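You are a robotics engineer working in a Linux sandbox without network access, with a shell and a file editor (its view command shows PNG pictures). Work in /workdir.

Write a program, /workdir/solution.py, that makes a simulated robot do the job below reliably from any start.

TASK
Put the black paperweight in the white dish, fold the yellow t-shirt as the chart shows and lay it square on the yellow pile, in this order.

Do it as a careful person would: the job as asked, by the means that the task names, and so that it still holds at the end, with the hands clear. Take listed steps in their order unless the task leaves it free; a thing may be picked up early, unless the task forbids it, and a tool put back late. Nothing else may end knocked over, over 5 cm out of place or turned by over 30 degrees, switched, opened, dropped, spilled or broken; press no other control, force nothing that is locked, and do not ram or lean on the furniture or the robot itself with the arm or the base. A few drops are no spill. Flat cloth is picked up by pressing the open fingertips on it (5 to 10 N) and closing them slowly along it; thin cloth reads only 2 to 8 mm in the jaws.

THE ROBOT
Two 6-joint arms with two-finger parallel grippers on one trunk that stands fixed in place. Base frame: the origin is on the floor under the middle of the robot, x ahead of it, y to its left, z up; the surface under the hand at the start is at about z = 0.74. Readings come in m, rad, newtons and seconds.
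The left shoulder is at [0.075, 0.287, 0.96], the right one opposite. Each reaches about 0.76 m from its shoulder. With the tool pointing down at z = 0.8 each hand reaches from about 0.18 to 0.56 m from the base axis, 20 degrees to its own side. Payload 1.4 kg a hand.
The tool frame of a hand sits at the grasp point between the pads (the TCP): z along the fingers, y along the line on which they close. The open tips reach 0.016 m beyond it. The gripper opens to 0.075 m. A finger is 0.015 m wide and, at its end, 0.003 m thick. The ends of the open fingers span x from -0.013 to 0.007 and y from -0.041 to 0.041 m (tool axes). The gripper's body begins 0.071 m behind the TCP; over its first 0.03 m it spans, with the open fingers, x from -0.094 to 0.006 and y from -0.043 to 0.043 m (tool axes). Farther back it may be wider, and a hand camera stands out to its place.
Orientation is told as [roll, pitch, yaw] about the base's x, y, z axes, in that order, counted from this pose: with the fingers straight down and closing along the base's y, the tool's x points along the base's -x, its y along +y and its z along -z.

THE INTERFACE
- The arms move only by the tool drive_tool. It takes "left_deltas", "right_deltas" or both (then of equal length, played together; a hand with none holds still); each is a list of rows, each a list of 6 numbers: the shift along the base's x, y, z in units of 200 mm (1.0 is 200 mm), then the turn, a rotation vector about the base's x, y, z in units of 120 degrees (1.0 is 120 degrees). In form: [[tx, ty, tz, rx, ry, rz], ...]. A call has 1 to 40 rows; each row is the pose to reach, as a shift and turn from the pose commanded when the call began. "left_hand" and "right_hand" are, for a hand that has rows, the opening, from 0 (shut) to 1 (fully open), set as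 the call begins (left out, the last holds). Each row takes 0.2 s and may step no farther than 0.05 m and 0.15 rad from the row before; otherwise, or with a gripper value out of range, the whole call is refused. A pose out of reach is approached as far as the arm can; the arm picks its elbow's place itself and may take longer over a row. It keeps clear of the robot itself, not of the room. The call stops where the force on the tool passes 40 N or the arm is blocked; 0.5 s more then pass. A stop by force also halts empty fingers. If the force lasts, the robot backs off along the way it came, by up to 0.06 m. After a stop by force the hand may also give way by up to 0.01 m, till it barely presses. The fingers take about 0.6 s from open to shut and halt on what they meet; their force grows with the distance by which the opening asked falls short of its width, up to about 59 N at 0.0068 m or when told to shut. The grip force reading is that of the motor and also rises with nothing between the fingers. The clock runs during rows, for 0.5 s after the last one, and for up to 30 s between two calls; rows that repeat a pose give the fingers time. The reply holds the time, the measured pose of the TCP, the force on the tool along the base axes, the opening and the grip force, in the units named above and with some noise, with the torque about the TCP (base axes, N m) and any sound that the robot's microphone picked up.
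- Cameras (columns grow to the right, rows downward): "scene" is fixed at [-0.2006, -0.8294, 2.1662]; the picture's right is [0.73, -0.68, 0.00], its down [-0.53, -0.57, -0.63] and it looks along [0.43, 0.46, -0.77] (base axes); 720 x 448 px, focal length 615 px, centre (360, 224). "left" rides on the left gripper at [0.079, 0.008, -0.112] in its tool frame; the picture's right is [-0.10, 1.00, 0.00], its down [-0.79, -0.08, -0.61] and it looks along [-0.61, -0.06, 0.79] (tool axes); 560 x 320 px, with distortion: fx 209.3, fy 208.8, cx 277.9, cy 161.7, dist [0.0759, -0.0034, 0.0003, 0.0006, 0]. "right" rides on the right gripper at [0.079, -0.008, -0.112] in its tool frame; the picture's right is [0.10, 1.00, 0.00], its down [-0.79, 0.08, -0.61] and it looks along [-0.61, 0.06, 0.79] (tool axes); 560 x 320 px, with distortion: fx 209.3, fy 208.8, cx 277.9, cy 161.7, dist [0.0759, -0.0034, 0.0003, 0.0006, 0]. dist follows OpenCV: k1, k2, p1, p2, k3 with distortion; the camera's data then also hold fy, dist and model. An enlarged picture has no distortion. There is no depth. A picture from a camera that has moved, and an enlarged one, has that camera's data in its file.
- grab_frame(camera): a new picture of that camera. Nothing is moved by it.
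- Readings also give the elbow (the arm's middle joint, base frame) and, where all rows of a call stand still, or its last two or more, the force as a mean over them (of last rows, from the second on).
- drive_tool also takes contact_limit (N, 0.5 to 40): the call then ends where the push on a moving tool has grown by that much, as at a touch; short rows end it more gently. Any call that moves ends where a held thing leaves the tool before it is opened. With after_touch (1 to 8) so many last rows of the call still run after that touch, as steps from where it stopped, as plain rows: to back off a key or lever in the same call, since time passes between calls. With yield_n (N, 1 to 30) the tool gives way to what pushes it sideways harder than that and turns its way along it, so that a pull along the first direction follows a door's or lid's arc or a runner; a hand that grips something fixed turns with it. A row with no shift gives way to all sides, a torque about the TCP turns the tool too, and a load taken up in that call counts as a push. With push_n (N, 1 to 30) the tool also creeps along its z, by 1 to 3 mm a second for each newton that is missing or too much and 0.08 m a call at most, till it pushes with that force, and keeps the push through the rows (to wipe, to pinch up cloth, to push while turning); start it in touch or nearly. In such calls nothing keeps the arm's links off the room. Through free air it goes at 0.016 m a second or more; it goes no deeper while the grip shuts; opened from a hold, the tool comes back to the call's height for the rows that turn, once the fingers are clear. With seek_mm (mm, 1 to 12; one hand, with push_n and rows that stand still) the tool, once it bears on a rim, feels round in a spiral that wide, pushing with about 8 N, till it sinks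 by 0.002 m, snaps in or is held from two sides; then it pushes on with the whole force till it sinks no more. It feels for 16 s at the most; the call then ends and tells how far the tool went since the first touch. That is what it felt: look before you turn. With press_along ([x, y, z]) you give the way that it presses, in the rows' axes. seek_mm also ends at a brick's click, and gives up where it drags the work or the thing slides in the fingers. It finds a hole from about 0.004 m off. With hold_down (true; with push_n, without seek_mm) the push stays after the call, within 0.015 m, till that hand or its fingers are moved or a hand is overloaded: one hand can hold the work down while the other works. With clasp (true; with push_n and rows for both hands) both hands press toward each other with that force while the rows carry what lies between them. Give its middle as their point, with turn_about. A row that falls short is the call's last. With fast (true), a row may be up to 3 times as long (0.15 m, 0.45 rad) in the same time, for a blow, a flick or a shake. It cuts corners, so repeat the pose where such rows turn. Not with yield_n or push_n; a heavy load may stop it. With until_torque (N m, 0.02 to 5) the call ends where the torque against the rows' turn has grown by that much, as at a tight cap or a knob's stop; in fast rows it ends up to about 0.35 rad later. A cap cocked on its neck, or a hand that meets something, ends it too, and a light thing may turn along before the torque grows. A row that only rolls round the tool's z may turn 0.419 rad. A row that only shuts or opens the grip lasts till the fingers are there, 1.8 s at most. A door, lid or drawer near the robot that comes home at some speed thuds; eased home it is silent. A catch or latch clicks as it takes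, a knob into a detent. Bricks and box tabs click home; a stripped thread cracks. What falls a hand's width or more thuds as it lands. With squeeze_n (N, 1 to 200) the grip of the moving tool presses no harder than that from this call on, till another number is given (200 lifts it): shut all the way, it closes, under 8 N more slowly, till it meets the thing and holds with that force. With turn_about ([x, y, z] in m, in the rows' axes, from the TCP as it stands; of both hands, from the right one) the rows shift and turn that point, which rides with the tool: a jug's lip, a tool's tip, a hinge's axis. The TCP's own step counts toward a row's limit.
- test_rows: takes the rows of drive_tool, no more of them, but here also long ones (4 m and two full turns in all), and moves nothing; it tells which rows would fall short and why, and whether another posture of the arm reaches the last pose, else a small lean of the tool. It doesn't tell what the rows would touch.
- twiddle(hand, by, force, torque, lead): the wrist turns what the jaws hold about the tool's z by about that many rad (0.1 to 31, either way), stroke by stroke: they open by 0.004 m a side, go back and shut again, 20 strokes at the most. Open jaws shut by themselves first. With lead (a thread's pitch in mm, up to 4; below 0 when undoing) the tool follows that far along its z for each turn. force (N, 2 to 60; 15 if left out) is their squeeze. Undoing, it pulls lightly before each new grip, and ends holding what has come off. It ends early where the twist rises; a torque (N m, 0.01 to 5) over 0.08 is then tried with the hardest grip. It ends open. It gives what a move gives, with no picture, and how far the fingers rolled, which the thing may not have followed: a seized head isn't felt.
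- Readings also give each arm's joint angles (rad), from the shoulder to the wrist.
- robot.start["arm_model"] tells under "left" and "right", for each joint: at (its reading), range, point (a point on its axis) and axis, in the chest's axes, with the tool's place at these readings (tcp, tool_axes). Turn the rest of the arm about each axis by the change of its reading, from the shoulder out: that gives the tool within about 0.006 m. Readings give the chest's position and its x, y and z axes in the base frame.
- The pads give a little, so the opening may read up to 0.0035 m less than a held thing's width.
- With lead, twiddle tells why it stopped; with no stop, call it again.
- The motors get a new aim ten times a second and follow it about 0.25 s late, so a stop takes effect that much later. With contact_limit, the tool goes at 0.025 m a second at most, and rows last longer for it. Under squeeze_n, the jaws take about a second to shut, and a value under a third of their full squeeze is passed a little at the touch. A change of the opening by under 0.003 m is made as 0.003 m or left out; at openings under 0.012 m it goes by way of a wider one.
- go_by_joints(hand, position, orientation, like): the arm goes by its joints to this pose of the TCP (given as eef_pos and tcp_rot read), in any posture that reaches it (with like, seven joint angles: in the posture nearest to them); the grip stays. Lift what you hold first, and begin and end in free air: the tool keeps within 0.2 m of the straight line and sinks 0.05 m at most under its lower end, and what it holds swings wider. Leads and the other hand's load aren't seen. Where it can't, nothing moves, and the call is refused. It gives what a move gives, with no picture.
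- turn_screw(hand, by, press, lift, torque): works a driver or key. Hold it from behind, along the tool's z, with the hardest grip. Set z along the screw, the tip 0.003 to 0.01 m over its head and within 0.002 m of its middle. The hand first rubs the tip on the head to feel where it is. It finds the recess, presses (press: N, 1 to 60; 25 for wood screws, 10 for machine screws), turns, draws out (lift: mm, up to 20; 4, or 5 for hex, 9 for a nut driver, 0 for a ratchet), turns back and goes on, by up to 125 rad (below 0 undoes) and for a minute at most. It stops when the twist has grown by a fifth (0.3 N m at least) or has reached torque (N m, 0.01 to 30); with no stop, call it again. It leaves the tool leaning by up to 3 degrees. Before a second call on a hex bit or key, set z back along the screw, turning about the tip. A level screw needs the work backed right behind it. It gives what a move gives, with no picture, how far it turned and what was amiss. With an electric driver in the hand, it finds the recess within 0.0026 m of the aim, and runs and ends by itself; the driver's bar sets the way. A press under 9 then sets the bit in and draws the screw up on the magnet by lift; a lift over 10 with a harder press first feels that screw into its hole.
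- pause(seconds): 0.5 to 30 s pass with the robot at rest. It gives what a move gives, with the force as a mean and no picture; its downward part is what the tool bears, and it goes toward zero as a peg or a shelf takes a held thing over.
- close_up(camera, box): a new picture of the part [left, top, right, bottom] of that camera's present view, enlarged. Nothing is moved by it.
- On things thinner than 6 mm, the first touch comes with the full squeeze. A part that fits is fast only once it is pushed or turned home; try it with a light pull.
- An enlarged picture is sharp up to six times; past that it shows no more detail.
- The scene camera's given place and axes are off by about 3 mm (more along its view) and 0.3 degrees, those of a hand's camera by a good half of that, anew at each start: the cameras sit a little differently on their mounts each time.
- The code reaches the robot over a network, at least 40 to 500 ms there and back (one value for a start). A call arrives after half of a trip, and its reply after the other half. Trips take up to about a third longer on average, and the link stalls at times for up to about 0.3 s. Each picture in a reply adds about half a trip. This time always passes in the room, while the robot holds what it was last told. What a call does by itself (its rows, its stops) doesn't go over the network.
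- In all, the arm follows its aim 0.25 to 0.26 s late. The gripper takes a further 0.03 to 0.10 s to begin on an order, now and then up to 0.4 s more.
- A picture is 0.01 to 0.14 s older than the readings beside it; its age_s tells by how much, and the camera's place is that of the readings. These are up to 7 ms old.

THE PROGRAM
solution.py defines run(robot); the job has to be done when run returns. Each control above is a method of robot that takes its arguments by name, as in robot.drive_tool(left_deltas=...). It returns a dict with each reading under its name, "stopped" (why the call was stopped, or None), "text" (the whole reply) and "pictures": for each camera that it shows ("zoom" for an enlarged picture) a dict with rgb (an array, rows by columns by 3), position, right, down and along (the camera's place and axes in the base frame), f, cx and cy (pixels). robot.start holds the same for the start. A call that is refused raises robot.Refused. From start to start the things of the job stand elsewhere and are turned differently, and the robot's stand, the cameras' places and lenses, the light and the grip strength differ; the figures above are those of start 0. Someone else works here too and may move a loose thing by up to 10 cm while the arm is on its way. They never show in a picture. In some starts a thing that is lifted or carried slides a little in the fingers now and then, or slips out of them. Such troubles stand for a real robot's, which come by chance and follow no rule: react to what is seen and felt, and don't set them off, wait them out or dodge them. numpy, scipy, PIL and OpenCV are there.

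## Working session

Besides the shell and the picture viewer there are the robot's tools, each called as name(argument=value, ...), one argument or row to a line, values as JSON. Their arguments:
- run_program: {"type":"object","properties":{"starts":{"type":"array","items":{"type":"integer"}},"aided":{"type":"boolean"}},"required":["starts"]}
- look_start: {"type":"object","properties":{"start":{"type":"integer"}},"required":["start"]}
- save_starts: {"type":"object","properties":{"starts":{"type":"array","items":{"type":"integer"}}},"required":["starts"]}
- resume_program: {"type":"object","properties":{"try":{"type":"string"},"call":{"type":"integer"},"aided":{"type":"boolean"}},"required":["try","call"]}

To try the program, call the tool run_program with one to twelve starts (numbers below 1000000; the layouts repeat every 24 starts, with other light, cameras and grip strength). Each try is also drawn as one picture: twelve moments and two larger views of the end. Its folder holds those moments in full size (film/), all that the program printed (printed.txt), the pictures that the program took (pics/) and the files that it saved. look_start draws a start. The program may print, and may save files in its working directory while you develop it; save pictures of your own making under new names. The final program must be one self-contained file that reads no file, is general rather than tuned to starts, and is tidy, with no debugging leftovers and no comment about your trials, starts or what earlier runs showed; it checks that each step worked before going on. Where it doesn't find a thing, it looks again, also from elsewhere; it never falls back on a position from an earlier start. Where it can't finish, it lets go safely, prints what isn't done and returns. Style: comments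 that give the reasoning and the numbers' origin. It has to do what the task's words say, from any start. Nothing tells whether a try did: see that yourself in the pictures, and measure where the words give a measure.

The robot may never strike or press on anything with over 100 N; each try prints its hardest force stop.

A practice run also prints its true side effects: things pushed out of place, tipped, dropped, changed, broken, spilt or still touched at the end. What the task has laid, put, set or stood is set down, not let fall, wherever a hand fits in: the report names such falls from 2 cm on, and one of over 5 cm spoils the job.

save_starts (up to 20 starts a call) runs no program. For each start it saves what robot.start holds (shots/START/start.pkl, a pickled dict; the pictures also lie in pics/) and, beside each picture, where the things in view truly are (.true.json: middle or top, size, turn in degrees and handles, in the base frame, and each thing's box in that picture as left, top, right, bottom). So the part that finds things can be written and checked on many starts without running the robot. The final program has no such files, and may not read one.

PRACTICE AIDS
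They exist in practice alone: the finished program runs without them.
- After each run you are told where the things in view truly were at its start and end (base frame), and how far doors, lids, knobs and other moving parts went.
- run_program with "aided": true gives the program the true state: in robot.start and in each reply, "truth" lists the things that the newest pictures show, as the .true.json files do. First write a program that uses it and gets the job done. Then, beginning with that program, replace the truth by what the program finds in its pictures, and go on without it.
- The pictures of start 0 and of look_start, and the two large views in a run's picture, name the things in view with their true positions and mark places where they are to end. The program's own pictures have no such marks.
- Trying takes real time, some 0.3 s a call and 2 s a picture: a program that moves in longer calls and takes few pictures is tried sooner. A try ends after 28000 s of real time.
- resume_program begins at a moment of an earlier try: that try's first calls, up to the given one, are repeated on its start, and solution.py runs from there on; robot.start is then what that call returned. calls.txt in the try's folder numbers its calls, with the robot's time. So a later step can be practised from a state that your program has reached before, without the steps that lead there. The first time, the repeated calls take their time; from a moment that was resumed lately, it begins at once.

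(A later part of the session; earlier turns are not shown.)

```bash
cd /workdir; cat dev/job2.py dev/job3.py
```

```text
# ---------------------------------------------------------------------------- handling cloth

def pinch(hands, grips, inward, opening, tip_over, lag=0.0):
    """Takes the cloth's edge that lies between the fingers. The inner finger stays on the
    cloth while the outer one slides in under the edge, so the hand moves inward by half
    the opening, and by the lag that the cloth's resistance gives it. The jaws tip over by
    so many degrees to bring the outer finger down to the table. Returns whether all hands
    hold cloth."""
    grips = {hand: Pose(grip.tip, lean(bearing(inward), tip_over) @ grip.axes) for hand, grip in grips.items()}
    grips = hands.come_down(grips, 0.018, opening=opening, tag='low')  #T
    # Any faster, a fingertip that meets the bare table gives a knock of 40 N.
    if not grips or hands.move({h: [grip, grip._replace(press=6)] for h, grip in grips.items()}, speed=0.03, tag='press'):  #T
        return False
    for share in 0.5, 1, 1:
        closing = {h: Pose(grip.tip + (share * opening / 2 + lag) * inward, grip.axes, 6) for h, grip in grips.items()}
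        stopped = hands.move(closing, opening=(1 - share) * opening, speed=0.05, squeeze_n=30, rest=2 * (share == 1), tag='pinch'*(share==1))  #T
        # Layers that shift between the closing jaws can end a call; the closing goes on.
        if share == 1 and not stopped:
            return all(map(hands.holds, grips))
    return False


def carry_cloth(hands, waypoints, **options):
    """Takes the cloth through the waypoints, each a pose for every hand that holds it.
    After a stop it goes on from the nearest one."""
    which = list(waypoints[0])
    for _ in range(3):
        stopped = hands.move({hand: [poses[hand] for poses in waypoints] for hand in which}, **options)
        if not all(map(hands.holds, which)):
            raise Trouble("the shirt slipped out of the fingers")
        if stopped in (None, FELL_SHORT):
            return
        ways = [np.linalg.norm(poses[which[0]].tip - hands.goal[which[0]].tip) for poses in waypoints]
        waypoints = waypoints[np.argmin(ways):]
    raise Trouble("an arm was stopped while it carried the shirt")


def let_go(hands, which, by=np.zeros(3), opening=0.025):
    """Opens while moving on by so much, which lays the gripped edge out flat, and rises."""
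    hands.shift(which, by, opening=opening, speed=0.06)
    hands.shift(which, 0.06 * UP, speed=0.15)


def wipe(hands, paths, opening, press):
    """Draws the fingertips through the poses, pressing on the cloth."""
    hands.travel({hand: raised(path[0], 0.05) for hand, path in paths.items()}, opening=opening)
    hands.move({hand: [path[0]] + [pose._replace(press=press) for pose in path] + [path[-1], raised(path[-1], 0.05)]
                for hand, path in paths.items()}, speed=0.08, tag='wiped')  #T


# ---------------------------------------------------------------------------- sides and sleeves in

# The chart's width is 0.18 m, the pile's 0.179 to 0.189. A fold bulges little past its line.
HALF_WIDTH = 0.092
CUFF_TOP, CUFF_FOOT = vec(*HALF_SHIRT[3]), vec(*HALF_SHIRT[2])
ALONG_CUFF = unit(CUFF_FOOT - CUFF_TOP)
INTO_SLEEVE = vec(-ALONG_CUFF[1], ALONG_CUFF[0])
CUFF_ANGLE = bearing(-ALONG_CUFF)
STRIP_HEIGHTS = TABLE + 0.003, TABLE + 0.006
# While the sleeve is held, the fold is a roll.
ROLL_HEIGHTS = TABLE + 0.005, TABLE + 0.014
# Places along the shirt at which its width is measured.
STATIONS = np.array([0.025, 0.07, 0.12, 0.17, 0.22, 0.27, 0.32, 0.37])
# Tilted farther with its tips on the table, a hand brings its camera down to it.
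LOW_TILT = 40


def sleeve_hand(hands, shirt, side):
    """The hand with the shorter way to the farther end of the sleeve's path."""
    ends = [shirt(0.31, side * v) for v in (0.235, -0.03)]
    return min(SIDE, key=lambda hand: max(np.linalg.norm(end - hands.arm[hand].base) for end in ends))


def find_sleeve(hands, hand, shirt, side):
    """The frame of a flat shirt whose sleeve lies where this one does."""
    def sleeve(u, v):
        return (side * v > 0.172) | ((side * v > 0) & (u > 0.35))

    target = shirt(0.3, side * 0.19)
    for distance, turn in (0.27, 0), (0.33, 25), (0.33, -25):
        view = hands.look_at(hand, target, distance, hands.arm[hand].bearing(target) + turn)
        frame, share = refit(FLAT_SHIRT, shirt, [view], sleeve)
        dbg('sleeve',hand,round(share,2),(shirt.local(frame(0.31,side*0.23))-[0.31,side*0.23])*1e3,round(frame.yaw-shirt.yaw,1))  #D
        if share > 0.5:
            return frame
    raise Trouble("a sleeve was not found lying flat")


def cuff_grip(hands, hand, sleeve, side):
    """The place on the cuff (u, v on the left half) and the pose to pinch it. Near the
    cuff's top the pull keeps the shoulder taut; lower down is easier to reach."""
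    for most in LOW_TILT, 47.5:
        for along in np.arange(P['along'], 0.09, 0.01):
            place = CUFF_TOP + along * ALONG_CUFF + 0.016 * INTO_SLEEVE
            with suppress(OutOfReach):
                pose = hands.level(hand, sleeve(*place * (1, side), 0.001), sleeve.yaw + side * CUFF_ANGLE, most=most)
                dbg('along',round(along,3),'tilt',np.degrees(np.arccos(min(1,-pose.axes[2,2]))).round())  #D
                return place, touching(pose)
    raise OutOfReach("a cuff is out of reach")


def take_cuff(hands, hand, shirt, side):
    """Pinches the cuff. Returns the place held (u, v on the left half) and where it lay."""
    mirror, opening = vec(1, side), 0.03
    for tip_over in 0, 3, -3, 5:
        sleeve = find_sleeve(hands, hand, shirt, side)
        place, grip = cuff_grip(hands, hand, sleeve, side)
        inward = sleeve(*INTO_SLEEVE * mirror) - sleeve.origin
        if pinch(hands, {hand: grip}, inward, opening, tip_over):
            place = place + INTO_SLEEVE * opening / 2
            return place, shirt.local(sleeve(*place * mirror)) * mirror
        let_go(hands, [hand], opening=opening)
    raise Trouble("a cuff could not be pinched")


def side_edge(edges, frame, side, stations, near=0.11):
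    """How far from the middle the shirt's edge lies at each of the stations along u."""
    return np.array([near + edges.beyond(frame, u, side * near, side * 90, gate=0.07) for u in stations])


def near_hem(edge):
    """An edge's distance from the middle 0.04 m from the hem, or nan. Edges are about
    straight, so a stretch that the fingers hide does not matter."""
    seen = np.isfinite(edge) & (STATIONS < 0.25)
    return np.polyval(np.polyfit(STATIONS[seen], edge[seen], 1), 0.04) if seen.sum() > 1 else np.nan


def roll_at_hem(view, shirt, side, other):
    """How far out the rolling fold is. The other side's edge is known to lie at other,
    and tells how far the shirt has slid."""
    roll = side_edge(Edges([view], ROLL_HEIGHTS), shirt, side, STATIONS)
    far = side_edge(Edges([view], SHIRT_HEIGHTS if other > 0.15 else STRIP_HEIGHTS), shirt, -side, STATIONS, other)
    dbg('watch',view.arm.name,(roll*1e3).round(),(far*1e3).round()[:5],round(other*1e3),'hem',round(1e3*Edges([view],SHIRT_HEIGHTS).beyond(shirt,0,side*0.03,180),0))  #D
    return near_hem(roll) + np.nan_to_num(near_hem(far) - other)


def fold_side(hands, shirt, side, other):
    """Draws the sleeve over to its mirror image about the fold's line; the side follows.
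    Before it is let go, the other hand watches the hem's end come in to the line."""
    hand, mirror = sleeve_hand(hands, shirt, side), vec(1, side)
    watcher = LEFT if hand == RIGHT else RIGHT
    hands.park(watcher)
    place, start = take_cuff(hands, hand, shirt, side)
    line = P['line'] - P['line2'] * side
    radius = place[1] - line
    # The bend takes up 0.005 m. The hem's end is left too wide, as it can only be drawn in.
    end = vec(place[0] + P['end'] - P['end2'] * side, line - radius + 0.005)
    # The second sleeve lands on the first.
    landing = P['land'] + 0.002 * side

    def pose(place, height, share=1):
        tip, yaw = shirt(*place * mirror, height), shirt.yaw + side * CUFF_ANGLE * (1 - 2 * share)
        with suppress(OutOfReach):
            return {hand: touching(hands.level(hand, tip, yaw))}
        return {hand: touching(hands.leaning(hand, tip, tool_axes(yaw, 30)))}

    # A low arc peels the side over; a high one would lift the body and drag it along.
    arc = (0.1, 0.13, 0.4), (0.3, 0.25, 0.8), (0.5, 0.29, 1), (0.7, 0.22, 1), (0.9, 0.08, 1), (1, 0, 1)
    path = [pose(start + share * (end - start), arch * radius + rise * landing, share) for share, arch, rise in arc]
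    carry_cloth(hands, path, speed=0.12, tag='over')  #T
    # The watcher keeps clear of the robot's stand, and on its own side of the other arm.
    outward = vec(1, SIDE[watcher], 1)
    post = np.maximum(shirt(0.08, SIDE[watcher] * 0.15, 0.16) * outward, (0.27, 0.02, 0)) * outward
    hands.travel({watcher: hands.leaning(watcher, post, tool_axes(shirt.yaw - SIDE[watcher] * 90, 5))},
                 opening=FULL_OPENING, rest=2)
    # A step toward the collar swings the fold, and draws its end in by up to twice as much.
    # About 0.025 m is usual; beyond 0.04 m it would only drag the shirt.
    drawn = 0.0
    for _ in range(6):
        view = hands.look(watcher)
        excess = np.nan_to_num(roll_at_hem(view, shirt, side, other) - P['hemw'], nan=2 * (P['usual'] - drawn))
        dbg('excess',round(excess*1e3,1)); hands.draw('w',view,shirt)  #D
        if excess < P['thr'] or drawn > P['most']:
            break
        step = np.clip(excess / 3, 0.003, 0.012)
        drawn += step
        # Lifted off the body, the side does not rub on it.
        hop = [pose(end + (share * step, 0.006), landing + P['hop']) for share in (0, 1)]
        end[0] += step
        carry_cloth(hands, hop + [pose(end, landing)], speed=0.08, rest=1, tag='more')  #T
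    hands.park(watcher)
    let_go(hands, [hand], 0.035 * (shirt(*INTO_SLEEVE * (-1, side)) - shirt.origin))
    hands.park(RIGHT)


def view_of(hands, frame, u, v=0.0):
    """A view of all the shirt's length, from over (u, v). The picture ends just left of
    what the camera aims at, so it aims to the left."""
    return hands.look_at(LEFT, frame(u, v) + (0, 0.04, 0), 0.38, (frame.yaw + 90) % 180 - 180, -12)


NECK = HALF_SHIRT[-1][0]
WIDE_GATES = 0.05, 0.03, 0.015, 0.006, 0.004


def collar(u, v):
    return (np.abs(v) < 0.07) & (u > 0.4)


def locate_shirt(hands, shirt):
    """The flat shirt, which may have been moved since it was last seen."""
    for v in 0, 0.06, -0.06:
        view = view_of(hands, shirt, 0.22, v)
        seen = rough_place(FLAT_SHIRT, view, SHIRT_HEIGHTS, shirt.yaw + np.arange(-24, 25, 4), shirt.origin, 0.15)
        seen, share = refit(FLAT_SHIRT, seen, [view], everywhere)
        dbg('flat',shirt.local(seen.origin)*1e3,round(seen.yaw-shirt.yaw,1),round(share,2))  #D
        if share > 0.35:
            # The survey saw it from many sides, and is the better measure of an unmoved shirt.
            moved = max(np.linalg.norm(seen(u, 0) - shirt(u, 0)) for u in (0, NECK)) > 0.008
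            return seen if moved else shirt
    raise Trouble("the shirt was not found lying flat")


def fold_sides(hands, shirt):
    shirt = locate_shirt(hands, shirt)
    fold_side(hands, shirt, -1, HALF_SHIRT[0][1])
    views = [view_of(hands, shirt, 0.22, v) for v in (-0.04, 0.1)]
    shirt, share = refit(FLAT_SHIRT, shirt, views, lambda u, v: v > -0.04)
    edge = side_edge(Edges(views[:1], STRIP_HEIGHTS), shirt, -1, STATIONS)
    dbg('right edge',(edge*1e3).round(),round(share,2)); hands.draw('a',views[0],shirt)  #D
    # From the other side, where the watcher is, the roll's foot shows 0.006 m farther in.
    fold_side(hands, shirt, 1, np.nan_to_num(near_hem(edge), nan=0.088) - 0.006)
    return shirt


def locate_strip(hands, strip):
    """The frame of the shirt with both sides in, along the middle between them from the
    hem on, and how far to the left of that the neck lies."""
    views = []
    for v in 0, -0.04, 0.04:
        views.append(view_of(hands, strip, 0.22, v))
        top, share = refit(FLAT_SHIRT, strip, views, collar, WIDE_GATES)
        edges = Edges(views, STRIP_HEIGHTS)
        left, right = (side_edge(edges, strip, side, STATIONS) for side in (1, -1))
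        seen = np.isfinite(left + right)
        hem = -edges.beyond(strip, 0, 0, 180, length=0.1)
        if np.isnan(hem) and share > 0.5:
            hem = strip.local(top(NECK, 0))[0] - NECK
        dbg('strip',(left*1e3).round(),(right*1e3).round(),((left+right)*1e3).round(),round(share,2),round(hem,3))  #D
        if seen.sum() > 3 and np.isfinite(hem):
            slope, middle = np.polyfit(STATIONS[seen], (left - right)[seen] / 2, 1)
            strip = Frame(*strip(hem, middle)[:2], strip.yaw + np.degrees(slope))
            dbg('neck',strip.local(top(0.434,0))*1e3); hands.draw('b',views[-1],strip)  #D
            return strip, strip.local(top(NECK, 0))[1] * (share > 0.5)
    raise Trouble("the shirt was not found with its sides folded in")


# ---------------------------------------------------------------------------- hem up to collar

# Nearer than this to the robot's stand, the wrists do not fit in over the hem.
HEM_PLACE = 0.235
# The hands lean apart on the hem. At this tilt their bodies clear each other by 0.02 m
# with the fingertips so far from the middle.
HEM_TILT, LEAST_SPREAD = 26, 0.066
# Where the fold lies, from the middle of a folded shirt toward its neck.
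FOLD = PILE.corners[0, 0]


def make_room_at_hem(hands, strip):
    """Slides the shirt forward by its neck till the hem is clear of the robot's stand.
    Returns what locate_strip finds then."""
    for _ in range(4):
        strip, neck = locate_strip(hands, strip)
        way = HEM_PLACE - strip.origin[0]
        if way < 0.006:
            return strip, neck
        # The soft arm and the cloth's slack take up 0.008 m.
        end = strip(0.418 + way, 0, 0.002)
        pose = touching(hands.level(LEFT, end, (hands.arm[LEFT].bearing(end) + strip.yaw) / 2))
        wipe(hands, {LEFT: [Pose(pose.tip - (way + 0.008) * strip.u, pose.axes), pose]}, FULL_OPENING, 4)
        strip = Frame(*strip(way, 0)[:2], strip.yaw)
    raise Trouble("the hem is too near the robot to be taken")


def side_by_side(frame, u, height, spread, lead, pull):
    """The fingertips of both hands on an edge that they pull this way (along u, up). The
    left hand is ahead by lead, the right one behind by as much."""
    lead = lead * unit(vec(*pull))
    return {hand: frame(u + side * lead[0], spread[hand], height + side * lead[1]) for hand, side in SIDE.items()}


def hem_poses(hands, frame, u, height, spread, lead=0.0):
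    # On its way over, the hem points away from about 0.17 m up the shirt.
    tips = side_by_side(frame, u, height, spread, lead, (u - 0.17, height))
    return {hand: hands.leaning(hand, tips[hand], tool_axes(frame.yaw - side * 90, HEM_TILT)) for hand, side in SIDE.items()}


def take_hem(hands, strip, opening):
    """Pinches the hem near both corners, each hand going by what its own camera sees.
    Returns the lead that keeps both sides equally taut, or None."""
    hands.travel(hem_poses(hands, strip, 0.03, 0.1, {h: side * LEAST_SPREAD for h, side in SIDE.items()}),
                 opening=FULL_OPENING, rest=2)
    grips, hem = {}, {}
    for hand, side in SIDE.items():
        edges = Edges([hands.look(hand)], STRIP_HEIGHTS)
        hem[hand] = -np.nan_to_num(edges.beyond(strip, 0, side * 0.055, 180, gate=0.03))
        corner = P['hemw'] + np.nan_to_num(edges.beyond(strip, 0.03, side * P['hemw'], side * 90, gate=0.03))
        dbg('hem',hand,round(hem[hand],3),round(corner,3))  #D
        place = strip(hem[hand] + opening / 2, side * max(corner - P['inset'], LEAST_SPREAD), 0.002)
        grips[hand] = touching(hands.level(hand, place, strip.yaw - side * 90, HEM_TILT))
    return (hem[RIGHT] - hem[LEFT]) / 2 if pinch(hands, grips, strip.u, opening, P['hroll']) else None


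def fold_hem(hands, strip):
    opening = 0.032
    for _ in range(3):
        strip, neck = make_room_at_hem(hands, strip)
        hands.shirt(); hands.mark('strip',strip)  #D
        lead = take_hem(hands, strip, opening)
        if lead is not None:
            break
        let_go(hands, SIDE, -0.02 * strip.u, opening)
        hands.park(RIGHT)
    else:
        raise Trouble("the hem could not be pinched")

    spread = {hand: strip.local(hands.where(hand).tip)[1] + side * P['taut'] for hand, side in SIDE.items()}
    dbg('lead',round(lead,4),'neck',round(neck,4))  #D

    def carry(frame, waypoints):
        poses = [hem_poses(hands, frame, u, height, spread, lead) for u, height in waypoints]
        carry_cloth(hands, poses, speed=0.12, rest=1, tag='hem')  #T

    # Lifting the hem draws the shirt nearer, which brings the collar into reach.
    under = 0.26 - strip.origin[0]
    carry(strip, [(opening, 0.03), (under, 0.12), (under, P['hh'])])
    strip = Frame(*strip(under + 0.312 - NECK, 0)[:2], strip.yaw)
    for waypoints in [(0.22, 0.187), (0.3, 0.14)], [(0.36, 0.085)]:
        carry(strip, waypoints)
        views = [hands.look(hand) for hand in SIDE]
        seen, share = refit(FLAT_SHIRT, strip, views, collar)
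        dbg('collar',strip.local(seen(NECK,0))*1e3,round(seen.yaw-strip.yaw,1),round(share,2))  #D
        if share > 0.4:
            strip = Frame(*(seen(NECK, 0) - NECK * strip.u - neck * strip.v)[:2], strip.yaw)
    carry(strip, [(P['hend'], 0.036)])
    let_go(hands, SIDE, 0.035 * strip.u)
    hands.shirt()  #D
    hands.park(RIGHT)
    return locate_package(hands, Frame(*strip(0.215 - FOLD, 0)[:2], strip.yaw))
```

```bash
cd /workdir; cat dev/job4.py dev/dbg.py dev/e31.py dev/build.py dev/pin.sh dev/pks.py dev/lg.sh
```

```text
# ---------------------------------------------------------------------------- over, onto the pile

PACKAGE_HEIGHTS = TABLE + 0.008, TABLE + 0.016


def locate_package(hands, package):
    """The frame of the shirt with its hem up, which has the outline of those on the pile."""
    stations = np.arange(-0.08, 0.08, 0.04)
    for v in 0, -0.03, 0.03:
        view = view_of(hands, package, 0, v)
        seen = rough_place(PILE, view, PACKAGE_HEIGHTS, package.yaw + np.arange(-35, 36, 5), package.origin, 0.1)
        seen, share = refit(PILE, seen, [view], everywhere, (0.02, 0.012, 0.008), PACKAGE_HEIGHTS)
        # The fit clings to one side of a shirt that is wider or narrower than the outline.
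        edges = Edges([view], PACKAGE_HEIGHTS)
        fold = edges.beyond(seen, FOLD, 0, 180, length=0.12, gate=0.025)
        left, right = (side_edge(edges, seen, side, stations) for side in (1, -1))
        both = np.isfinite(left + right)
        dbg('package',(left*1e3).round(),(right*1e3).round(),'fold',(np.array([edges.beyond(seen,FOLD,w,180,gate=0.025) for w in (-0.055,0,0.055)])*1e3).round(),round(share,2),round(seen.yaw,1)); hands.top('pk',[view],seen,u=(-0.15,0.15),v=(-0.13,0.13),z=0.012,marks=[PILE.corners])  #D
        if share > 0.45 and np.isfinite(fold) and both.sum() > 2:
            slope, middle = np.polyfit(stations[both], (left - right)[both] / 2, 1)
            return Frame(*seen(-fold, middle)[:2], seen.yaw + np.degrees(slope))
    raise Trouble("the shirt was not found with its hem folded up")


def view_of_pile(hands, pile):
    return hands.look_at(RIGHT, pile(0, -0.02, 0.035), 0.39, pile.yaw + 90, -12)


def locate_pile(hands, near):
    """The pile, from straight above. If it is not near there any more, it is sought."""
    for pile in chain([near], piles(right_side(hands))):
        for _ in range(3):
            pile, before = find_pile(view_of_pile(hands, pile), pile.origin, 0.13), pile
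            if pile is None:
                break
            if np.linalg.norm(pile.origin - before.origin) < 0.02:
                return pile
    raise Trouble("the pile was not found")


def turn_left_to_make(package, pile):
    """How far the shirt has to be turned clockwise to lie the other way than the pile."""
    return (package.yaw - pile.yaw - 90) % 360 - 90


def spin(hands, package, pile):
    """Turns the folded shirt half round on the table, under the left hand's open fingertips.
    Tipped over from there toward the robot, it lies the same way as the pile."""
    # Its corners sweep a circle that has to clear the pile and the table's edge. It ends
    # nearer, where the wrists can bend back over its far end.
    spot = vec(0.39, max(0.02, pile.origin[1] + 0.27), TABLE + 0.005)
    end = spot - (0.04, 0, 0)
    for _ in range(3):
        start, turn = package(0, 0, 0.005), turn_left_to_make(package, pile)
        # The cloth lags the fingers by about 7 degrees.
        turn += 7 * np.sign(turn)
        middle = (hands.arm[LEFT].bearing(start) + hands.arm[LEFT].bearing(end)) / 2
        places = list(np.linspace(start, spot, 4)) + [spot, spot, end]
        path = [hands.leaning(LEFT, place, tool_axes(middle + (0.5 - share) * turn))
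                for place, share in zip(places, np.linspace(0, 1, 7))]
        wipe(hands, {LEFT: path}, FULL_OPENING, 3)
        package = locate_package(hands, Frame(*end[:2], pile.yaw + 180))
        if abs(turn_left_to_make(package, pile)) < 12 and np.linalg.norm(package.origin - end) < 0.03:
            return package
    raise Trouble("the folded shirt could not be turned round")


# Heading and tilt of each hand on the fold. The left one has far to reach to the pile.
FOLD_GRIP = {LEFT: (-90, 35), RIGHT: (72, 18)}


def near_stand(x):
    """The lean (degrees) that keeps a wrist ahead of the robot's stand with the tips at x."""
    return np.clip((0.24 - x) * 500, 0, 22)


def fold_poses(hands, frame, u, height, spread, pull, toe):
    """Both hands on the fold, which they pull this way (along u, up), with their tips
    swung inward by toe (degrees). The left hand's slanting fingers hold more of the
    cloth's length free, so it leads. To reach farther both lean about the fold itself:
    any other turn would twist the cloth."""
    tips = side_by_side(frame, u, height, spread, P['lead'], pull)
    for more in np.arange(-near_stand(tips[LEFT][0]), 76, 2.5):
        poses = {hand: Pose(tips[hand], lean(frame.yaw, more) @ lean(frame.yaw - SIDE[hand] * 90, toe)
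                            @ tool_axes(frame.yaw + yaw, tilt)) for hand, (yaw, tilt) in FOLD_GRIP.items()}
        if all(hands.arm[hand].reaches(pose) for hand, pose in poses.items()):
            return poses
    raise OutOfReach("the pile is out of reach")


def take_fold(hands, package):
    """Pinches the fold with both hands. Returns a frame on it that points away from the collar."""
    opening = P['top']
    for least in P['least'], P['least'] - 0.001, 0:
        edge = Frame(*package(FOLD, 0)[:2], (package.yaw % 360) - 180)
        grips = {hand: touching(hands.level(hand, edge(-P['tc'], SIDE[hand] * P['fs'], 0.003), edge.yaw + yaw, tilt))
                 for hand, (yaw, tilt) in FOLD_GRIP.items()}
        hands.travel({hand: raised(grip, 0.08) for hand, grip in grips.items()}, opening=opening)
        if pinch(hands, grips, -edge.u, opening, P['froll'], lag=0.012) and min(map(hands.opening, SIDE)) > least:
            return edge
        let_go(hands, SIDE, 0.02 * edge.u, opening)
        hands.park(RIGHT)
        package = locate_package(hands, package)
    raise Trouble("the fold could not be pinched")


def turn_onto_pile(hands, package, pile):
    """Lifts the shirt by its fold, and lays it on the pile from the collar on."""
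    edge = take_fold(hands, package)
    spread = {hand: edge.local(hands.where(hand).tip)[1] + side * 0.004 for hand, side in SIDE.items()}

    def poses(frame, neck, u, height, toe):
        return fold_poses(hands, frame, u, height, spread, (u - neck, height), toe * P['toe'])

    def carry(frame, neck, waypoints, speed):
        carry_cloth(hands, [poses(frame, neck, *waypoint) for waypoint in waypoints], speed=speed, rest=1, tag='carry')  #T
        hands.own(frame)  #D

    # Hanging, the folded sides flare out toward their free ends. Fingers that point
    # farther inward hold them together.
    hang = OVER_PILE + 0.215
    carry(edge, -0.1, [(-0.05, 0.06, 0.5), (-0.09, 0.15, 1), (-0.1, hang, 1)], 0.12)
    neck = P['lay'][0][0]
    carry(pile, neck, [(neck, hang, 1)], 0.15)
    carry(pile, neck, [(u, OVER_PILE + height, toe) for (u, height), toe in zip(P['lay'], (1, 1, 1, 0.7, 0.3, 0))], 0.1)
    u, height = P['lay'][-1]
    hands.move(poses(pile, neck, u - P['ft'], OVER_PILE + height, 0), speed=0.06, opening=0.04)
    hands.shift(SIDE, 0.06 * UP, speed=0.15)


def outline_on_pile(hands, pile):
    """How far from the pile's middle the cloth reaches at the left and right of each station."""
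    # Shut, the fingers hide only the neck.
    view = hands.look_at(RIGHT, pile(0, 0, OVER_PILE), 0.39, pile.yaw, -17, opening=0)
    edges = Edges([view], (PILE_TOP, PILE_TOP + 0.012))
    sides = np.array([side_edge(edges, pile, side, PILE_STATIONS) for side in (1, -1)])
    ends = [[edges.beyond(pile, u, v, facing) for v in (-0.06, 0, 0.06)] for u, facing in ((FOLD, 180), (0.1, 0))]  #D
    dbg('over L',(sides[0]*1e3).round(),'R',(sides[1]*1e3).round(),(np.array(ends)*1e3).round().ravel()); hands.top('pile',[view],pile,u=(-0.15,0.15),v=(-0.13,0.13),z=0.06,marks=[PILE.corners])  #D
    return sides


PILE_STATIONS = np.arange(-0.08, 0.081, 0.04)

# ---- development helpers
import time, json, pickle
np.set_printoptions(precision=4, suppress=True, linewidth=190)
KEYS = __KEYS__
CAL = __CAL__
LOG=open('log.txt','a')
def dbg(*a): print('   ',*[np.round(x,3 if np.nanmax(np.abs(x),initial=0)<1.5 else 0) if isinstance(x,np.ndarray) else x for x in a],file=LOG,flush=True)
class Dbg(Hands):
    def __init__(s, robot):
        if CAL: robot.start.setdefault('arm_model',CAL['model']); robot.start.setdefault('chest position',[0,0,0.96])
        super().__init__(robot); s.n=0; s.pics=True; s.t0=time.time(); s.scene=robot.start.get('pictures',{}).get('scene'); s.tr={}; s.note(robot.start)
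        p=np.r_[robot.start['left_eef_pos'],robot.start['right_eef_pos']]
        s.start=min(KEYS,key=lambda k:np.linalg.norm(p-KEYS[k]))
        if CAL:
            s.start=CAL['start']; s.scene=None; json.dump(CAL,open('cal.json','w'))
            for h in SIDE:
                s.arm[h].error=np.array(CAL['error'][h]); p=np.array(s.state[h+'_eef_pos']); r=list(s.state[h+'_tcp_rot'])
                s.start_from_reading(h)
                s.call('go_by_joints',hand=h,position=p.tolist(),orientation=r,like=list(s.state[h+'_joint angles']))
            s.n=0
    def note(s,r):
        for o in r.get('truth',[]):
            if o['name']=='folded yellow t-shirt' and o['centre'][2]<0.76: continue
            s.tr[o['name']]=o
    def say(s,*a): print(*a,file=LOG,flush=True)
    def call(s, control, **kw):
        r=super().call(control,**kw); s.n+=1; s.note(r)
        if r.get('stopped'): s.say(f'   !![{s.n}] STOP',str(r['stopped'])[:200])
        for l in r['text'].split('\n'):
            if 'reach' in l or 'sound' in l or 'hear' in l or 'left the' in l: s.say(f'   !![{s.n}]',l[:260])
        return r
    def move(s, paths, tag='', **kw):
        r=super().move(paths,**kw)
        far=any(np.linalg.norm(s.where(h).tip-s.goal[h].tip)>0.016 for h in paths)
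        if tag or far: s.say(f"[{s.n}] {tag or 'FAR':6} t={s.state['time']:.0f} w={time.time()-s.t0:.0f} "+' | '.join(f"{h[0]} {s.where(h).tip.round(3)} e={((s.where(h).tip-s.goal[h].tip)*1e3).round().astype(int)} {np.degrees(np.linalg.norm(turn_between(s.where(h).axes,s.goal[h].axes))):.0f}d F={np.round(s.state[h+'_wrist_force']).astype(int)} o={s.opening(h)*1e3:.1f}" for h in paths))
        return r
    def look(s,h):
        pic=s.call('grab_frame',camera=h)['pictures'][h]; a=(pic,s.angles(h),*s.reading(h))
        pickle.dump(dict(pic={k:(np.array(v) if hasattr(v,'shape') else v) for k,v in dict(pic).items()},q=a[1],tcp=a[2],tool=a[3],h=h,error=s.arm[h].error,truth=dict(s.tr),model=s.robot.start['arm_model'][h]),open(f'{s.n:03d}_{h}.pkl','wb'))
        return View(pic,s.arm[h],*a[1:])
    def surveyed(s,S,n):
        json.dump(dict(model=s.robot.start['arm_model'],error={h:s.arm[h].error.tolist() for h in SIDE},S=[*S.origin[:2],S.yaw]),open('cal.json','w'))
        if 'yellow t-shirt' in s.tr: T=s.true_shirt(); s.say('shirt',np.r_[(S.origin-T.origin)[:2]*1e3,S.yaw-T.yaw].round(1),n)
    def things(s):
        if s.tr: s.say('    T',*[np.round(s.tr[n]['centre'],3) if n in s.tr else None for n in ('black paperweight','white dish','folded yellow t-shirt')])
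    def shirt(s):
        if not s.robot.start.get('truth'): return
        s.call('grab_frame',camera='scene'); t=s.tr['yellow t-shirt']
        s.say('    TS neck',np.round(t['neck'],3),'own',np.round(t['own_corners'],3)[:,:2].tolist(),'top',t['top_z'])
    def side_cam(s,Q):
        s.aim_at=Q(0,0,0.07); s.travel({LEFT:s.leaning(LEFT,Q(0.0,0.2,0.11),tool_axes(-92,62))},opening=0.075)
    def snap(s,name,h=LEFT,half=0.17):
        tip,tool=s.where(h)[:2]; c=tip+tool@vec(0.082,0.008*SIDE[h],-0.128); d=tool.T@(s.aim_at-c); sg=SIDE[h]
        R=np.array([[-0.10*sg,1,0],[-0.79,-0.08*sg,-0.61],[-0.61,-0.06*sg,0.79]]); d=R@d; u,v,w=278+209*d[0]/d[2],162+209*d[1]/d[2],209*half/d[2]
        s.save(name,s.call('close_up',camera=h,box=[int(max(0,u-w)),int(max(0,v-w*4/7)),int(min(560,u+w)),int(min(320,v+w*4/7))])['pictures']['zoom']['rgb'][::-1,::-1])
    def verdict(s,name=''):
        if not s.robot.start.get('truth'): return
        s.call('grab_frame',camera='scene'); t=s.tr['yellow t-shirt']; p=s.tr['folded yellow t-shirt']; Q=Frame(*p['centre'][:2],p['yaw']+90)
        c=Q.local(np.array(t['corners']))*1e3; c=c[np.argsort(np.arctan2(c[:,1],c[:,0]))]
        s.say('VERDICT',name,'corners',c.round().astype(int).tolist(),'neck',(Q.local(t['neck'])*1e3).round(),'own',(Q.local(np.array(t['own_corners']))*1e3).round().astype(int).tolist(),'top',round((t['top_z']-0.782)*1e3))
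    def own(b,F,tag=''):
        if not b.robot.start.get('truth'): return
        b.call('grab_frame',camera='scene'); t=b.tr['yellow t-shirt']; o=np.array(t['own_corners'][:2]+[t['neck']])
        c=(b.where(LEFT).tip+b.where(RIGHT).tip)/2; L=np.c_[F.local(o)-F.local(c),o[:,2]-TABLE]; k=(F.local(np.array(t['corners']))-F.local(c))[:,1]
        b.say('OWN',tag,round((c[2]-TABLE)*1e3),(L*1e3).round().astype(int).tolist(),'v',round(k.max()*1e3),round(k.min()*1e3))
    def mark(s,name,F):
        s.say(f'MARK {name} call {s.n}'); c=json.load(open('cal.json')); c[name]=[*F.origin[:2],F.yaw]; json.dump(c,open('cal.json','w'))
    def zoom(s, p, half=0.15):
        if s.scene is None: s.scene = s.call('grab_frame',camera='scene')['pictures']['scene']
        c = s.scene
        d = np.array(p)-c['position']; z = d@c['along']
        u = c['cx']+c['f']*(d@c['right'])/z; v = c['cy']+c['f']*(d@c['down'])/z; w = c['f']*half/z
        try: s.save('z',s.call('close_up', camera='scene', box=[int(max(0,u-w*1.3)), int(max(0,v-w)), int(min(720,u+w*1.3)), int(min(448,v+w))])['pictures']['zoom']['rgb'])
        except Exception as e: s.say('zoom',e)
    def tips(s,h,name=None):
        p=s.call('close_up',camera=h,box=[170,60,390,200])['pictures']['zoom']
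        if name: s.save(name,p['rgb'])
    def save(s,name,rgb): cv2.imwrite(f'{s.n:03d}_{name}.png',np.clip(rgb*min(2.5,max(1,215/np.percentile(rgb,97))),0,255).astype(np.uint8)[...,::-1])
    def true_shirt(s):
        c=np.array(s.tr['yellow t-shirt']['own_corners']); o=(c[0]+c[1])/2; return Frame(o[0],o[1],bearing((c[2]+c[3])/2-o))
    def draw(s,name,w,S): s.top(name,[w],S,marks=[[(0,0.091),(0.43,0.091),(0.43,-0.091),(0,-0.091)]],u=(-0.03,0.47),v=(-0.125,0.125))
    def top(s,name,views,F,u=(-0.05,0.5),v=(-0.28,0.28),z=0.005,marks=()):
        U,W=np.meshgrid(np.arange(u[1],u[0],-0.001),np.arange(v[1],v[0],-0.001),indexing='ij')
        P=F.origin+U[...,None]*F.u+W[...,None]*F.v+z*UP; out=[]
        for w in views:
            im=np.clip(sample(w.rgb,w.pixels(P)),0,255).astype(np.uint8)
            for m in marks: cv2.polylines(im,[np.array([((v[1]-b)*1e3,(u[1]-a)*1e3) for a,b in m]).round().astype(np.int32)],True,(200,0,0),1)
            out.append(im)
        s.save(name,np.hstack(out))
P=dict(**{'in':0.088},hroll=8,froll=18,least=0.005,hemw=0.086,thr=0.006,line=0.094,line2=0.003,end2=0.002,inset=0.014,taut=0.005,out=0.102,usual=0.012,most=0.036,hop=0.022,lead=0.004,toe=10,along=0.04,land=0.018,end=0.002,hh=0.19,hend=0.39,top=0.045,tc=0.016,ft=0.02,fs=0.07,lay=[(0.13,0.195),(0.09,0.18),(0.04,0.145),(-0.01,0.10),(-0.05,0.055),(-0.083,0.028)])

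def main(robot):
    b=Dbg(robot); S=survey(b); Q=put_weight_in_dish(b); b.things(); b.mark('pile',Q); b.mark('shirt',S)
    S=fold_sides(b,S); b.mark('sides',S)
    F=fold_hem(b,S); b.mark('pack',F)
    F=spin(b,F,Q); b.park(LEFT); Q=locate_pile(b,Q); b.mark('pile',Q); b.mark('spun',F)
    turn_onto_pile(b,F,Q); b.verdict('laid'); b.side_cam(Q); b.mark('laid',Q); b.snap('laid',half=0.15); outline_on_pile(b,Q)
import sys,glob,pickle,os,json
K={}
for d in glob.glob('/workdir/shots/*/start.pkl'):
    st=pickle.load(open(d,'rb')); K[int(d.split('/')[-2])]=list(st['left_eef_pos'])+list(st['right_eef_pos'])
names=[a for a in sys.argv[1:] if not a.startswith('@')]; cal=[a[1:] for a in sys.argv[1:] if a.startswith('@')]
C=dict(json.load(open(f'/workdir/runs/{cal[0]}/cal.json')),start=int(cal[0].split('start')[1])) if cal else None
s=''.join(open(f'/workdir/dev/{n}.py').read() for n in names).replace('__KEYS__',repr(K)).replace('__CAL__',repr(C))
if 'def main(' in s: s+='''
def run(robot):
    try: main(robot)
    except Exception:
        import traceback; open('log.txt','a').write('CRASH '+traceback.format_exc())
'''
compile(s,'solution.py','exec'); open('/workdir/solution.py','w').write(s)
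#!/bin/bash
for d in $(ls -d /workdir/runs/$1_start* | sort -V); do echo -n "${d##*start}: "; grep -hE '^\[[0-9]+\] (pinch) .*\|' $d/log.txt | sed -E 's/.* l \[[^ ]* +[^ ]+ +([0-9.]+) *\].* o=([0-9.]+) \| r \[ *[^ ]* +[^ ]+ +([0-9.]+) *\].* o=([0-9.]+)/z \1 \3 o \2 \4 ;/' | sed 's/0\.7//g' | tr '\n' ' '; grep -h 'VERDICT laid' $d/log.txt | sed 's/.*corners//; s/, /,/g; s/\.//g; s/\(own \[\[[^]]*\],\[[^]]*\]\).*top/\1 top/; s/  */ /g' | tr '\n' ' '; echo; grep -hE '!!|^<run|^[A-Za-z]*Error' $d/log.txt | cut -c1-150; done
import cv2,numpy as np,glob,sys
r=sys.argv[1]; rows=[]
ds=sorted(glob.glob(f'/workdir/runs/{r}_start*'),key=lambda d:int(d.split('start')[1]))
for spec in sys.argv[2:]:
    pat,i=spec.split(':'); ims=[]
    for d in ds:
        f=sorted(glob.glob(f'{d}/*_{pat}.png')); m=cv2.imread(f[int(i)]) if f else np.zeros((300,260,3),np.uint8)
        m=cv2.resize(m,(int(m.shape[1]*300/m.shape[0]),300)); cv2.putText(m,d.split('start')[1],(3,18),0,0.6,(255,255,255),2); ims.append(m)
    n=max(1,1600//max(m.shape[1] for m in ims))
    rows+=[np.hstack(ims[k:k+n]) for k in range(0,len(ims),n)]
W=max(r.shape[1] for r in rows)
cv2.imwrite('/tmp/sheet.png',np.vstack([np.pad(r,((0,0),(0,W-r.shape[1]),(0,0))) for r in rows]))
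#!/bin/bash
# usage: lg.sh run 'regex' [starts]
r=$1; p=$2; shift; shift
if [ $# = 0 ]; then ds=$(ls -d /workdir/runs/${r}_start* | sort -V); else ds=$(for s in "$@"; do echo /workdir/runs/${r}_start$s; done); fi
for d in $ds; do echo "== ${d##*start}"; grep -hE "$p|!!|^<run|^[A-Za-z]*Error" $d/log.txt | sed 's/\.\([] ]\)/\1/g; s/  */ /g; s/\[ /[/g; s/nan/-/g; s/, /,/g; s/approached as far as the arm can: //' | cut -c1-170; done
```

```bash
cd /workdir; dev/pin.sh 052; dev/lg.sh 052 'MARK spun|OWN|\] (low|press|pinch) ' 26 29 33 27 | awk '/==/{p=0;print} /MARK spun/{p=1} p'
```

```text
24: z 45 47 o 4.8 4.8 ; z 51 48 o 6.1 6.5 ;  [[-105,-83],[91,-91],[93,84],[-105,89]] neck [102 -13] own [[76,59],[70,-66] top 36 
25: z 45 5 o 4.5 4.5 ; z 5 48 o 7.0 6.4 ;  [[-113,-75],[90,-97],[102,75],[-107,93]] neck [98 -7] own [[59,39],[69,-44] top 33 
   !![30] STOP stopped in row 1 (right hand): the held thing left the tool; the commanded pose is now the measured one
   !![30] stopped in row 1 (right hand): the held thing left the tool; the commanded pose is now the measured one
   !![114] right hand out of reach, approached as far as the arm can: row 4 (row 4: the arm would meet the robot's body; short by 0.006 m and 0.0 rad)
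26: z 45 5 o 4.6 3.8 ; z 51 47 o 7.6 6.5 ;  [[-108,-86],[90,-99],[89,83],[-101,85]] neck [ 93 -28] own [[60,27],[58,-42] top 39 
   !![75] right hand out of reach, approached as far as the arm can: row 17 (row 17: the arm would meet the other arm; short by 0.015 m and 0.07 rad)
27: z 46 47 o 4.8 4.8 ; z 52 47 o 6.8 6.5 ;  [[-116,-81],[99,-86],[96,85],[-109,91]] neck [100 -16] own [[52,66],[57,-50] top 33 
28: z 48 48 o 5.6 5.2 ; z 52 5 o 7.2 4.6 ; z 51 49 o 6.4 6.0 ;  [[-105,-76],[99,-94],[100,97],[-102,84]] neck [108 -2] own [[65,46],[67,-55] top 33 
29: z 46 46 o 4.8 3.2 ; z 51 47 o 7.9 6.0 ;  [[-103,-87],[110,-80],[90,110],[-107,77]] neck [110 35] own [[77,55],[55,-64] top 31 
   !![27] STOP stopped in row 6 (right hand): the held thing left the tool; the commanded pose is now the measured one
   !![27] stopped in row 6 (right hand): the held thing left the tool; the commanded pose is now the measured one
   !![126] left hand out of reach, approached as far as the arm can: row 14 (row 14: joint 4 at its end (1 is at the shoulder); short by 0.003 m and 0
30: z 47 48 o 5.0 5.0 ; z 52 47 o 5.3 4.8 ; z 52 47 o 4.2 7.0 ;  [[-102,-84],[99,-97],[111,83],[-96,82]] neck [114 -18] own [[80,60],[63,-67] top 35 
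   !![96] STOP stopped in row 1 (left hand): the held thing left the tool; the commanded pose is now the measured one
   !![96] stopped in row 1 (left hand): the held thing left the tool; the commanded pose is now the measured one
31: z 44 49 o 4.8 4.2 ; z 51 5 o 6.9 5.9 ;  [[-103,-81],[105,-76],[94,97],[-115,82]] neck [104 6] own [[72,44],[59,-63] top 35 
   !![88] STOP stopped in row 1 (right hand): the held thing left the tool; the commanded pose is now the measured one
   !![88] stopped in row 1 (right hand): the held thing left the tool; the commanded pose is now the measured one
32: z 46 48 o 4.9 4.6 ; z 52 47 o 6.8 6.5 ;  [[-110,-76],[97,-83],[98,80],[-108,84]] neck [102 -1] own [[62,74],[70,-45] top 35 
33: z 47 49 o 4.7 3.9 ; z 52 48 o 6.5 5.5 ;  [[-96,-82],[118,-58],[95,118],[-110,84]] neck [113 42] own [[68,66],[71,-68] top 41 
   !![87] STOP stopped in row 6 (left hand): the force on the tool passed its limit at 40 N (the readings are from after the stop); the commanded pose
   !![97] right hand out of reach, approached as far as the arm can: row 4 (row 4: the arm would meet the robot's body; short by 0.008 m and 0.0 rad)
34: z 47 47 o 5.1 4.0 ; z 54 47 o 7.7 6.4 ;  [[-108,-75],[90,-96],[96,95],[-103,82]] neck [97 4] own [[80,43],[74,-44] top 33 
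35: z 46 48 o 3.9 5.5 ; z 53 47 o 7.4 6.6 ;  [[-108,-86],[96,-83],[91,86],[-106,85]] neck [100 -2] own [[66,71],[61,-69] top 36 
== 26
MARK spun call 120
[122] low t=244 w=1593 l [0.455 0.077 0.776] e=[0 2 0] 0d F=[0 0 2] o=44.5 | r [0.455 -0.053 0.775] e=[-2 -2 1] 0d F=[-1 0 1] o=44.8
[124] press t=248 w=1639 l [0.453 0.076 0.752] e=[-1 3 4] 1d F=[-2 1 10] o=44.1 | r [0.453 -0.053 0.748] e=[-4 -3 2] 1d F=[-3 -1 10] o=44.8
[126] pinch t=251 w=1705 l [0.431 0.075 0.751] e=[11 2 3] 2d F=[3 0 6] o=7.6 | r [0.432 -0.048 0.747] e=[9 1 2] 2d F=[5 1 6] o=6.5
OWN 258 [[-37,38,94],[-41,-36,80],[7,-15,63]] v 78 -76
OWN 251 [[-15,30,78],[-24,-47,73],[23,-24,58]] v 88 -90
OWN 69 [[138,29,63],[140,-40,48],[170,-26,43]] v 90 -96
== 29
MARK spun call 135
[137] low t=251 w=1483 l [0.439 0.1 0.774] e=[-3 2 -2] 1d F=[-1 0 1] o=45.0 | r [0.467 -0.021 0.781] e=[5 5 8] 5d F=[-2 -1 1] o=45.6
[139] press t=254 w=1534 l [0.445 0.097 0.754] e=[1 1 6] 0d F=[-1 1 11] o=44.7 | r [0.459 -0.029 0.748] e=[2 2 2] 2d F=[-1 0 10] o=45.5
[141] pinch t=257 w=1576 l [0.426 0.091 0.751] e=[16 0 3] 3d F=[5 0 5] o=7.9 | r [0.431 -0.032 0.747] e=[8 5 2] 2d F=[3 2 7] o=6.0
OWN 255 [[-38,47,81],[-32,-82,100],[8,20,50]] v 97 -88
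OWN 259 [[-10,59,82],[-13,-64,89],[21,36,58]] v 116 -75
OWN 74 [[154,55,59],[137,-64,45],[190,35,43]] v 111 -90
== 33
MARK spun call 126
[128] low t=238 w=1478 l [0.458 0.069 0.776] e=[-2 0 0] 1d F=[-2 -1 0] o=45.0 | r [0.441 -0.058 0.775] e=[-2 -1 1] 0d F=[-2 0 2] o=44.7
[130] press t=241 w=1530 l [0.462 0.068 0.751] e=[1 -1 4] 1d F=[-1 -1 10] o=44.7 | r [0.444 -0.056 0.75 ] e=[-1 -1 4] 1d F=[-1 0 8] o=44.5
[132] pinch t=244 w=1593 l [0.437 0.069 0.752] e=[10 -5 4] 3d F=[4 -1 6] o=6.5 | r [0.422 -0.049 0.748] e=[11 1 3] 3d F=[4 2 6] o=5.5
OWN 257 [[-48,63,87],[-25,-51,80],[12,30,47]] v 97 -83
OWN 248 [[-22,72,70],[-15,-49,68],[19,38,47]] v 112 -80
OWN 70 [[150,67,55],[153,-67,52],[197,41,41]] v 118 -77
== 27
MARK spun call 123
[125] low t=253 w=1558 l [0.455 0.064 0.776] e=[0 0 1] 0d F=[-1 0 1] o=44.5 | r [0.44 -0.061 0.776] e=[-2 0 2] 0d F=[0 1 1] o=44.9
[127] press t=256 w=1595 l [0.456 0.065 0.751] e=[2 0 4] 1d F=[0 1 10] o=44.5 | r [0.441 -0.061 0.747] e=[-2 1 2] 0d F=[1 1 11] o=44.5
[129] pinch t=258 w=1640 l [0.433 0.066 0.752] e=[13 -3 4] 3d F=[4 -2 6] o=6.8 | r [0.42 -0.053 0.747] e=[11 5 1] 3d F=[3 3 5] o=6.5
OWN 257 [[-46,64,92],[-43,-51,85],[1,-3,56]] v 95 -85
OWN 253 [[-19,66,81],[-20,-52,75],[16,0,55]] v 93 -84
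OWN 70 [[132,70,43],[137,-47,48],[179,-11,43]] v 94 -85
```

```bash
cd /workdir; dev/pin.sh 051; dev/pin.sh 050; ls runs | tail -30; ls runs/052_start29 | head -100
```

```text
0: z 45 49 o 3.9 4.8 ; z 52 5 o 6.6 5.7 ;  [[-114,-77],[89,-88],[91,72],[-112,93]] neck [91 -8] own [[53,76],[41,-61] top 41 
2: 
   !![31] STOP stopped in row 6 (right hand): the force on the tool passed its limit at 40 N (the readings are from after the stop); the commanded pos
<run_path>.Trouble: the paperweight is not in the dish
3: z 48 47 o 4.3 4.3 ; z 52 49 o 7.2 5.3 ;  [[-103,-77],[127,-47],[88,113],[-114,83]] neck [116 40] own [[45,74],[70,-95] top 32 
4: z 48 47 o 5.0 5.3 ; z 53 5 o 5.3 6.8 ;  [[-112,-73],[66,-102],[103,75],[-105,86]] neck [ 94 -17] own [[75,45],[42,-53] top 43 
5: z 45 48 o 4.3 4.7 ; z 51 49 o 8.4 5.9 ;  [[-115,-83],[82,-91],[76,99],[-118,86]] neck [85 10] own [[69,44],[61,-64] top 35 
6: z 47 48 o 5.0 4.5 ; z 52 48 o 6.7 6.7 ;  [[-122,-81],[84,-82],[80,100],[-123,90]] neck [89 9] own [[63,57],[48,-44] top 35 
7: z 46 46 o 4.7 4.7 ; z 5 5 o 6.6 5.5 ;  [[-105,-73],[94,-86],[86,104],[-108,85]] neck [98 4] own [[60,56],[69,-64] top 33 
10: z 49 48 o 5.3 4.2 ; z 52 48 o 7.7 6.6 ;  [[-114,-70],[81,-107],[103,79],[-97,84]] neck [ 97 -27] own [[76,62],[62,-59] top 37 
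11: z 47 48 o 3.8 4.5 ; z 52 48 o 6.4 7.0 ;  [[-109,-80],[82,-104],[95,78],[-111,80]] neck [95 -4] own [[57,40],[58,-59] top 37 
0: z 45 48 o 3.3 4.2 ; z 53 51 o 6.3 5.7 ;  [[-108,-76],[110,-74],[97,108],[-107,90]] neck [110 8] own [[50,60],[54,-45] top 36 
1: z 45 48 o 5.0 4.0 ; z 51 5 o 5.9 5.9 ;  [[-112,-78],[95,-83],[97,90],[-108,91]] neck [98 -1] own [[65,44],[68,-52] top 34 
2: z 48 52 o 4.3 4.0 ; z 54 53 o 7.2 6.1 ;  [[-109,-88],[102,-94],[106,78],[-107,79]] neck [108 -14] own [[58,62],[52,-50] top 35 
   !![81] right hand out of reach, approached as far as the arm can: row 17 (row 17: the arm would meet the other arm; short by 0.013 m and 0.052 rad)
   !![139] STOP stopped in row 3 (left hand): the arm was blocked (arm near the robot's body); the commanded pose is now the measured one
3: z 49 49 o 4.2 3.8 ; z 53 51 o 4.2 6.2 ;  [[-111,-81],[103,-95],[100,94],[-108,90]] neck [111 -14] own [[64,71],[62,-50] top 35 
4: z 48 48 o 4.7 4.0 ; z 54 52 o 1.9 5.6 ;  [[-106,-75],[103,-112],[119,104],[-89,82]] neck [120 -35] own [[67,100],[53,-52] top 38 
5: z 51 49 o 4.7 3.7 ; z 54 51 o 5.0 6.8 ;  [[-110,-83],[92,-106],[103,90],[-111,84]] neck [112 -10] own [[64,119],[44,-58] top 36 
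6: z 45 49 o 3.1 3.4 ; z 5 5 o 5.9 6.2 ;  [[-113,-72],[94,-81],[94,91],[-111,82]] neck [98 10] own [[58,46],[61,-31] top 42 
7: z 47 48 o 4.7 2.7 ; z 52 52 o 5.9 5.9 ;  [[-110,-71],[101,-84],[90,115],[-115,83]] neck [106 7] own [[57,59],[77,-62] top 33 
8: z 45 49 o 4.4 4.4 ; z 51 52 o 6.8 5.7 ;  [[-107,-71],[98,-91],[103,91],[-102,82]] neck [106 -1] own [[35,69],[32,-65] top 37 
9: z 47 49 o 4.8 4.3 ; z 47 49 o 6.6 5.6 ;  [[-107,-73],[98,-94],[111,86],[-102,81]] neck [111 -5] own [[72,44],[80,-63] top 31 
10: z 49 48 o 5.3 2.4 ; z 53 5 o 3.8 5.9 ;  [[-101,-75],[111,-106],[121,103],[-84,90]] neck [119 -26] own [[92,88],[58,-52] top 39 
11: z 47 49 o 3.2 4.2 ; z 52 5 o 4.8 5.8 ;  [[-95,-88],[117,-84],[106,88],[-106,71]] neck [118 -2] own [[60,68],[19,-37] top 41 
050_start11
050_start2
050_start3
050_start4
050_start5
050_start6
050_start7
050_start8
050_start9
051_start0
051_start10
051_start11
051_start2
051_start3
051_start4
051_start5
051_start6
051_start7
052_start24
052_start25
052_start26
052_start27
052_start28
052_start29
052_start30
052_start31
052_start32
052_start33
052_start34
052_start35
002_left.pkl
003_right.pkl
005_left.pkl
006_right.pkl
008_left.pkl
009_right.pkl
011_left.pkl
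012_right.pkl
015_right.pkl
017_right.pkl
019_right.pkl
021_right.pkl
033_right.pkl
035_right.pkl
037_right.pkl
039_right.pkl
046_right.pkl
053_right.pkl
055_right.pkl
058_left.pkl
061_left.pkl
069_right.pkl
069_w.png
071_right.pkl
071_w.png
073_right.pkl
073_w.png
079_left.pkl
081_a.png
081_left.pkl
084_left.pkl
092_right.pkl
092_w.png
094_right.pkl
094_w.png
096_right.pkl
096_w.png
102_b.png
102_left.pkl
105_left.pkl
106_right.pkl
114_left.pkl
115_right.pkl
117_left.pkl
118_right.pkl
125_left.pkl
125_pk.png
132_left.pkl
132_pk.png
135_right.pkl
152_laid.png
154_pile.png
154_right.pkl
cal.json
calls.txt
film
film.png
log.txt
pics
printed.txt
solution.py
```

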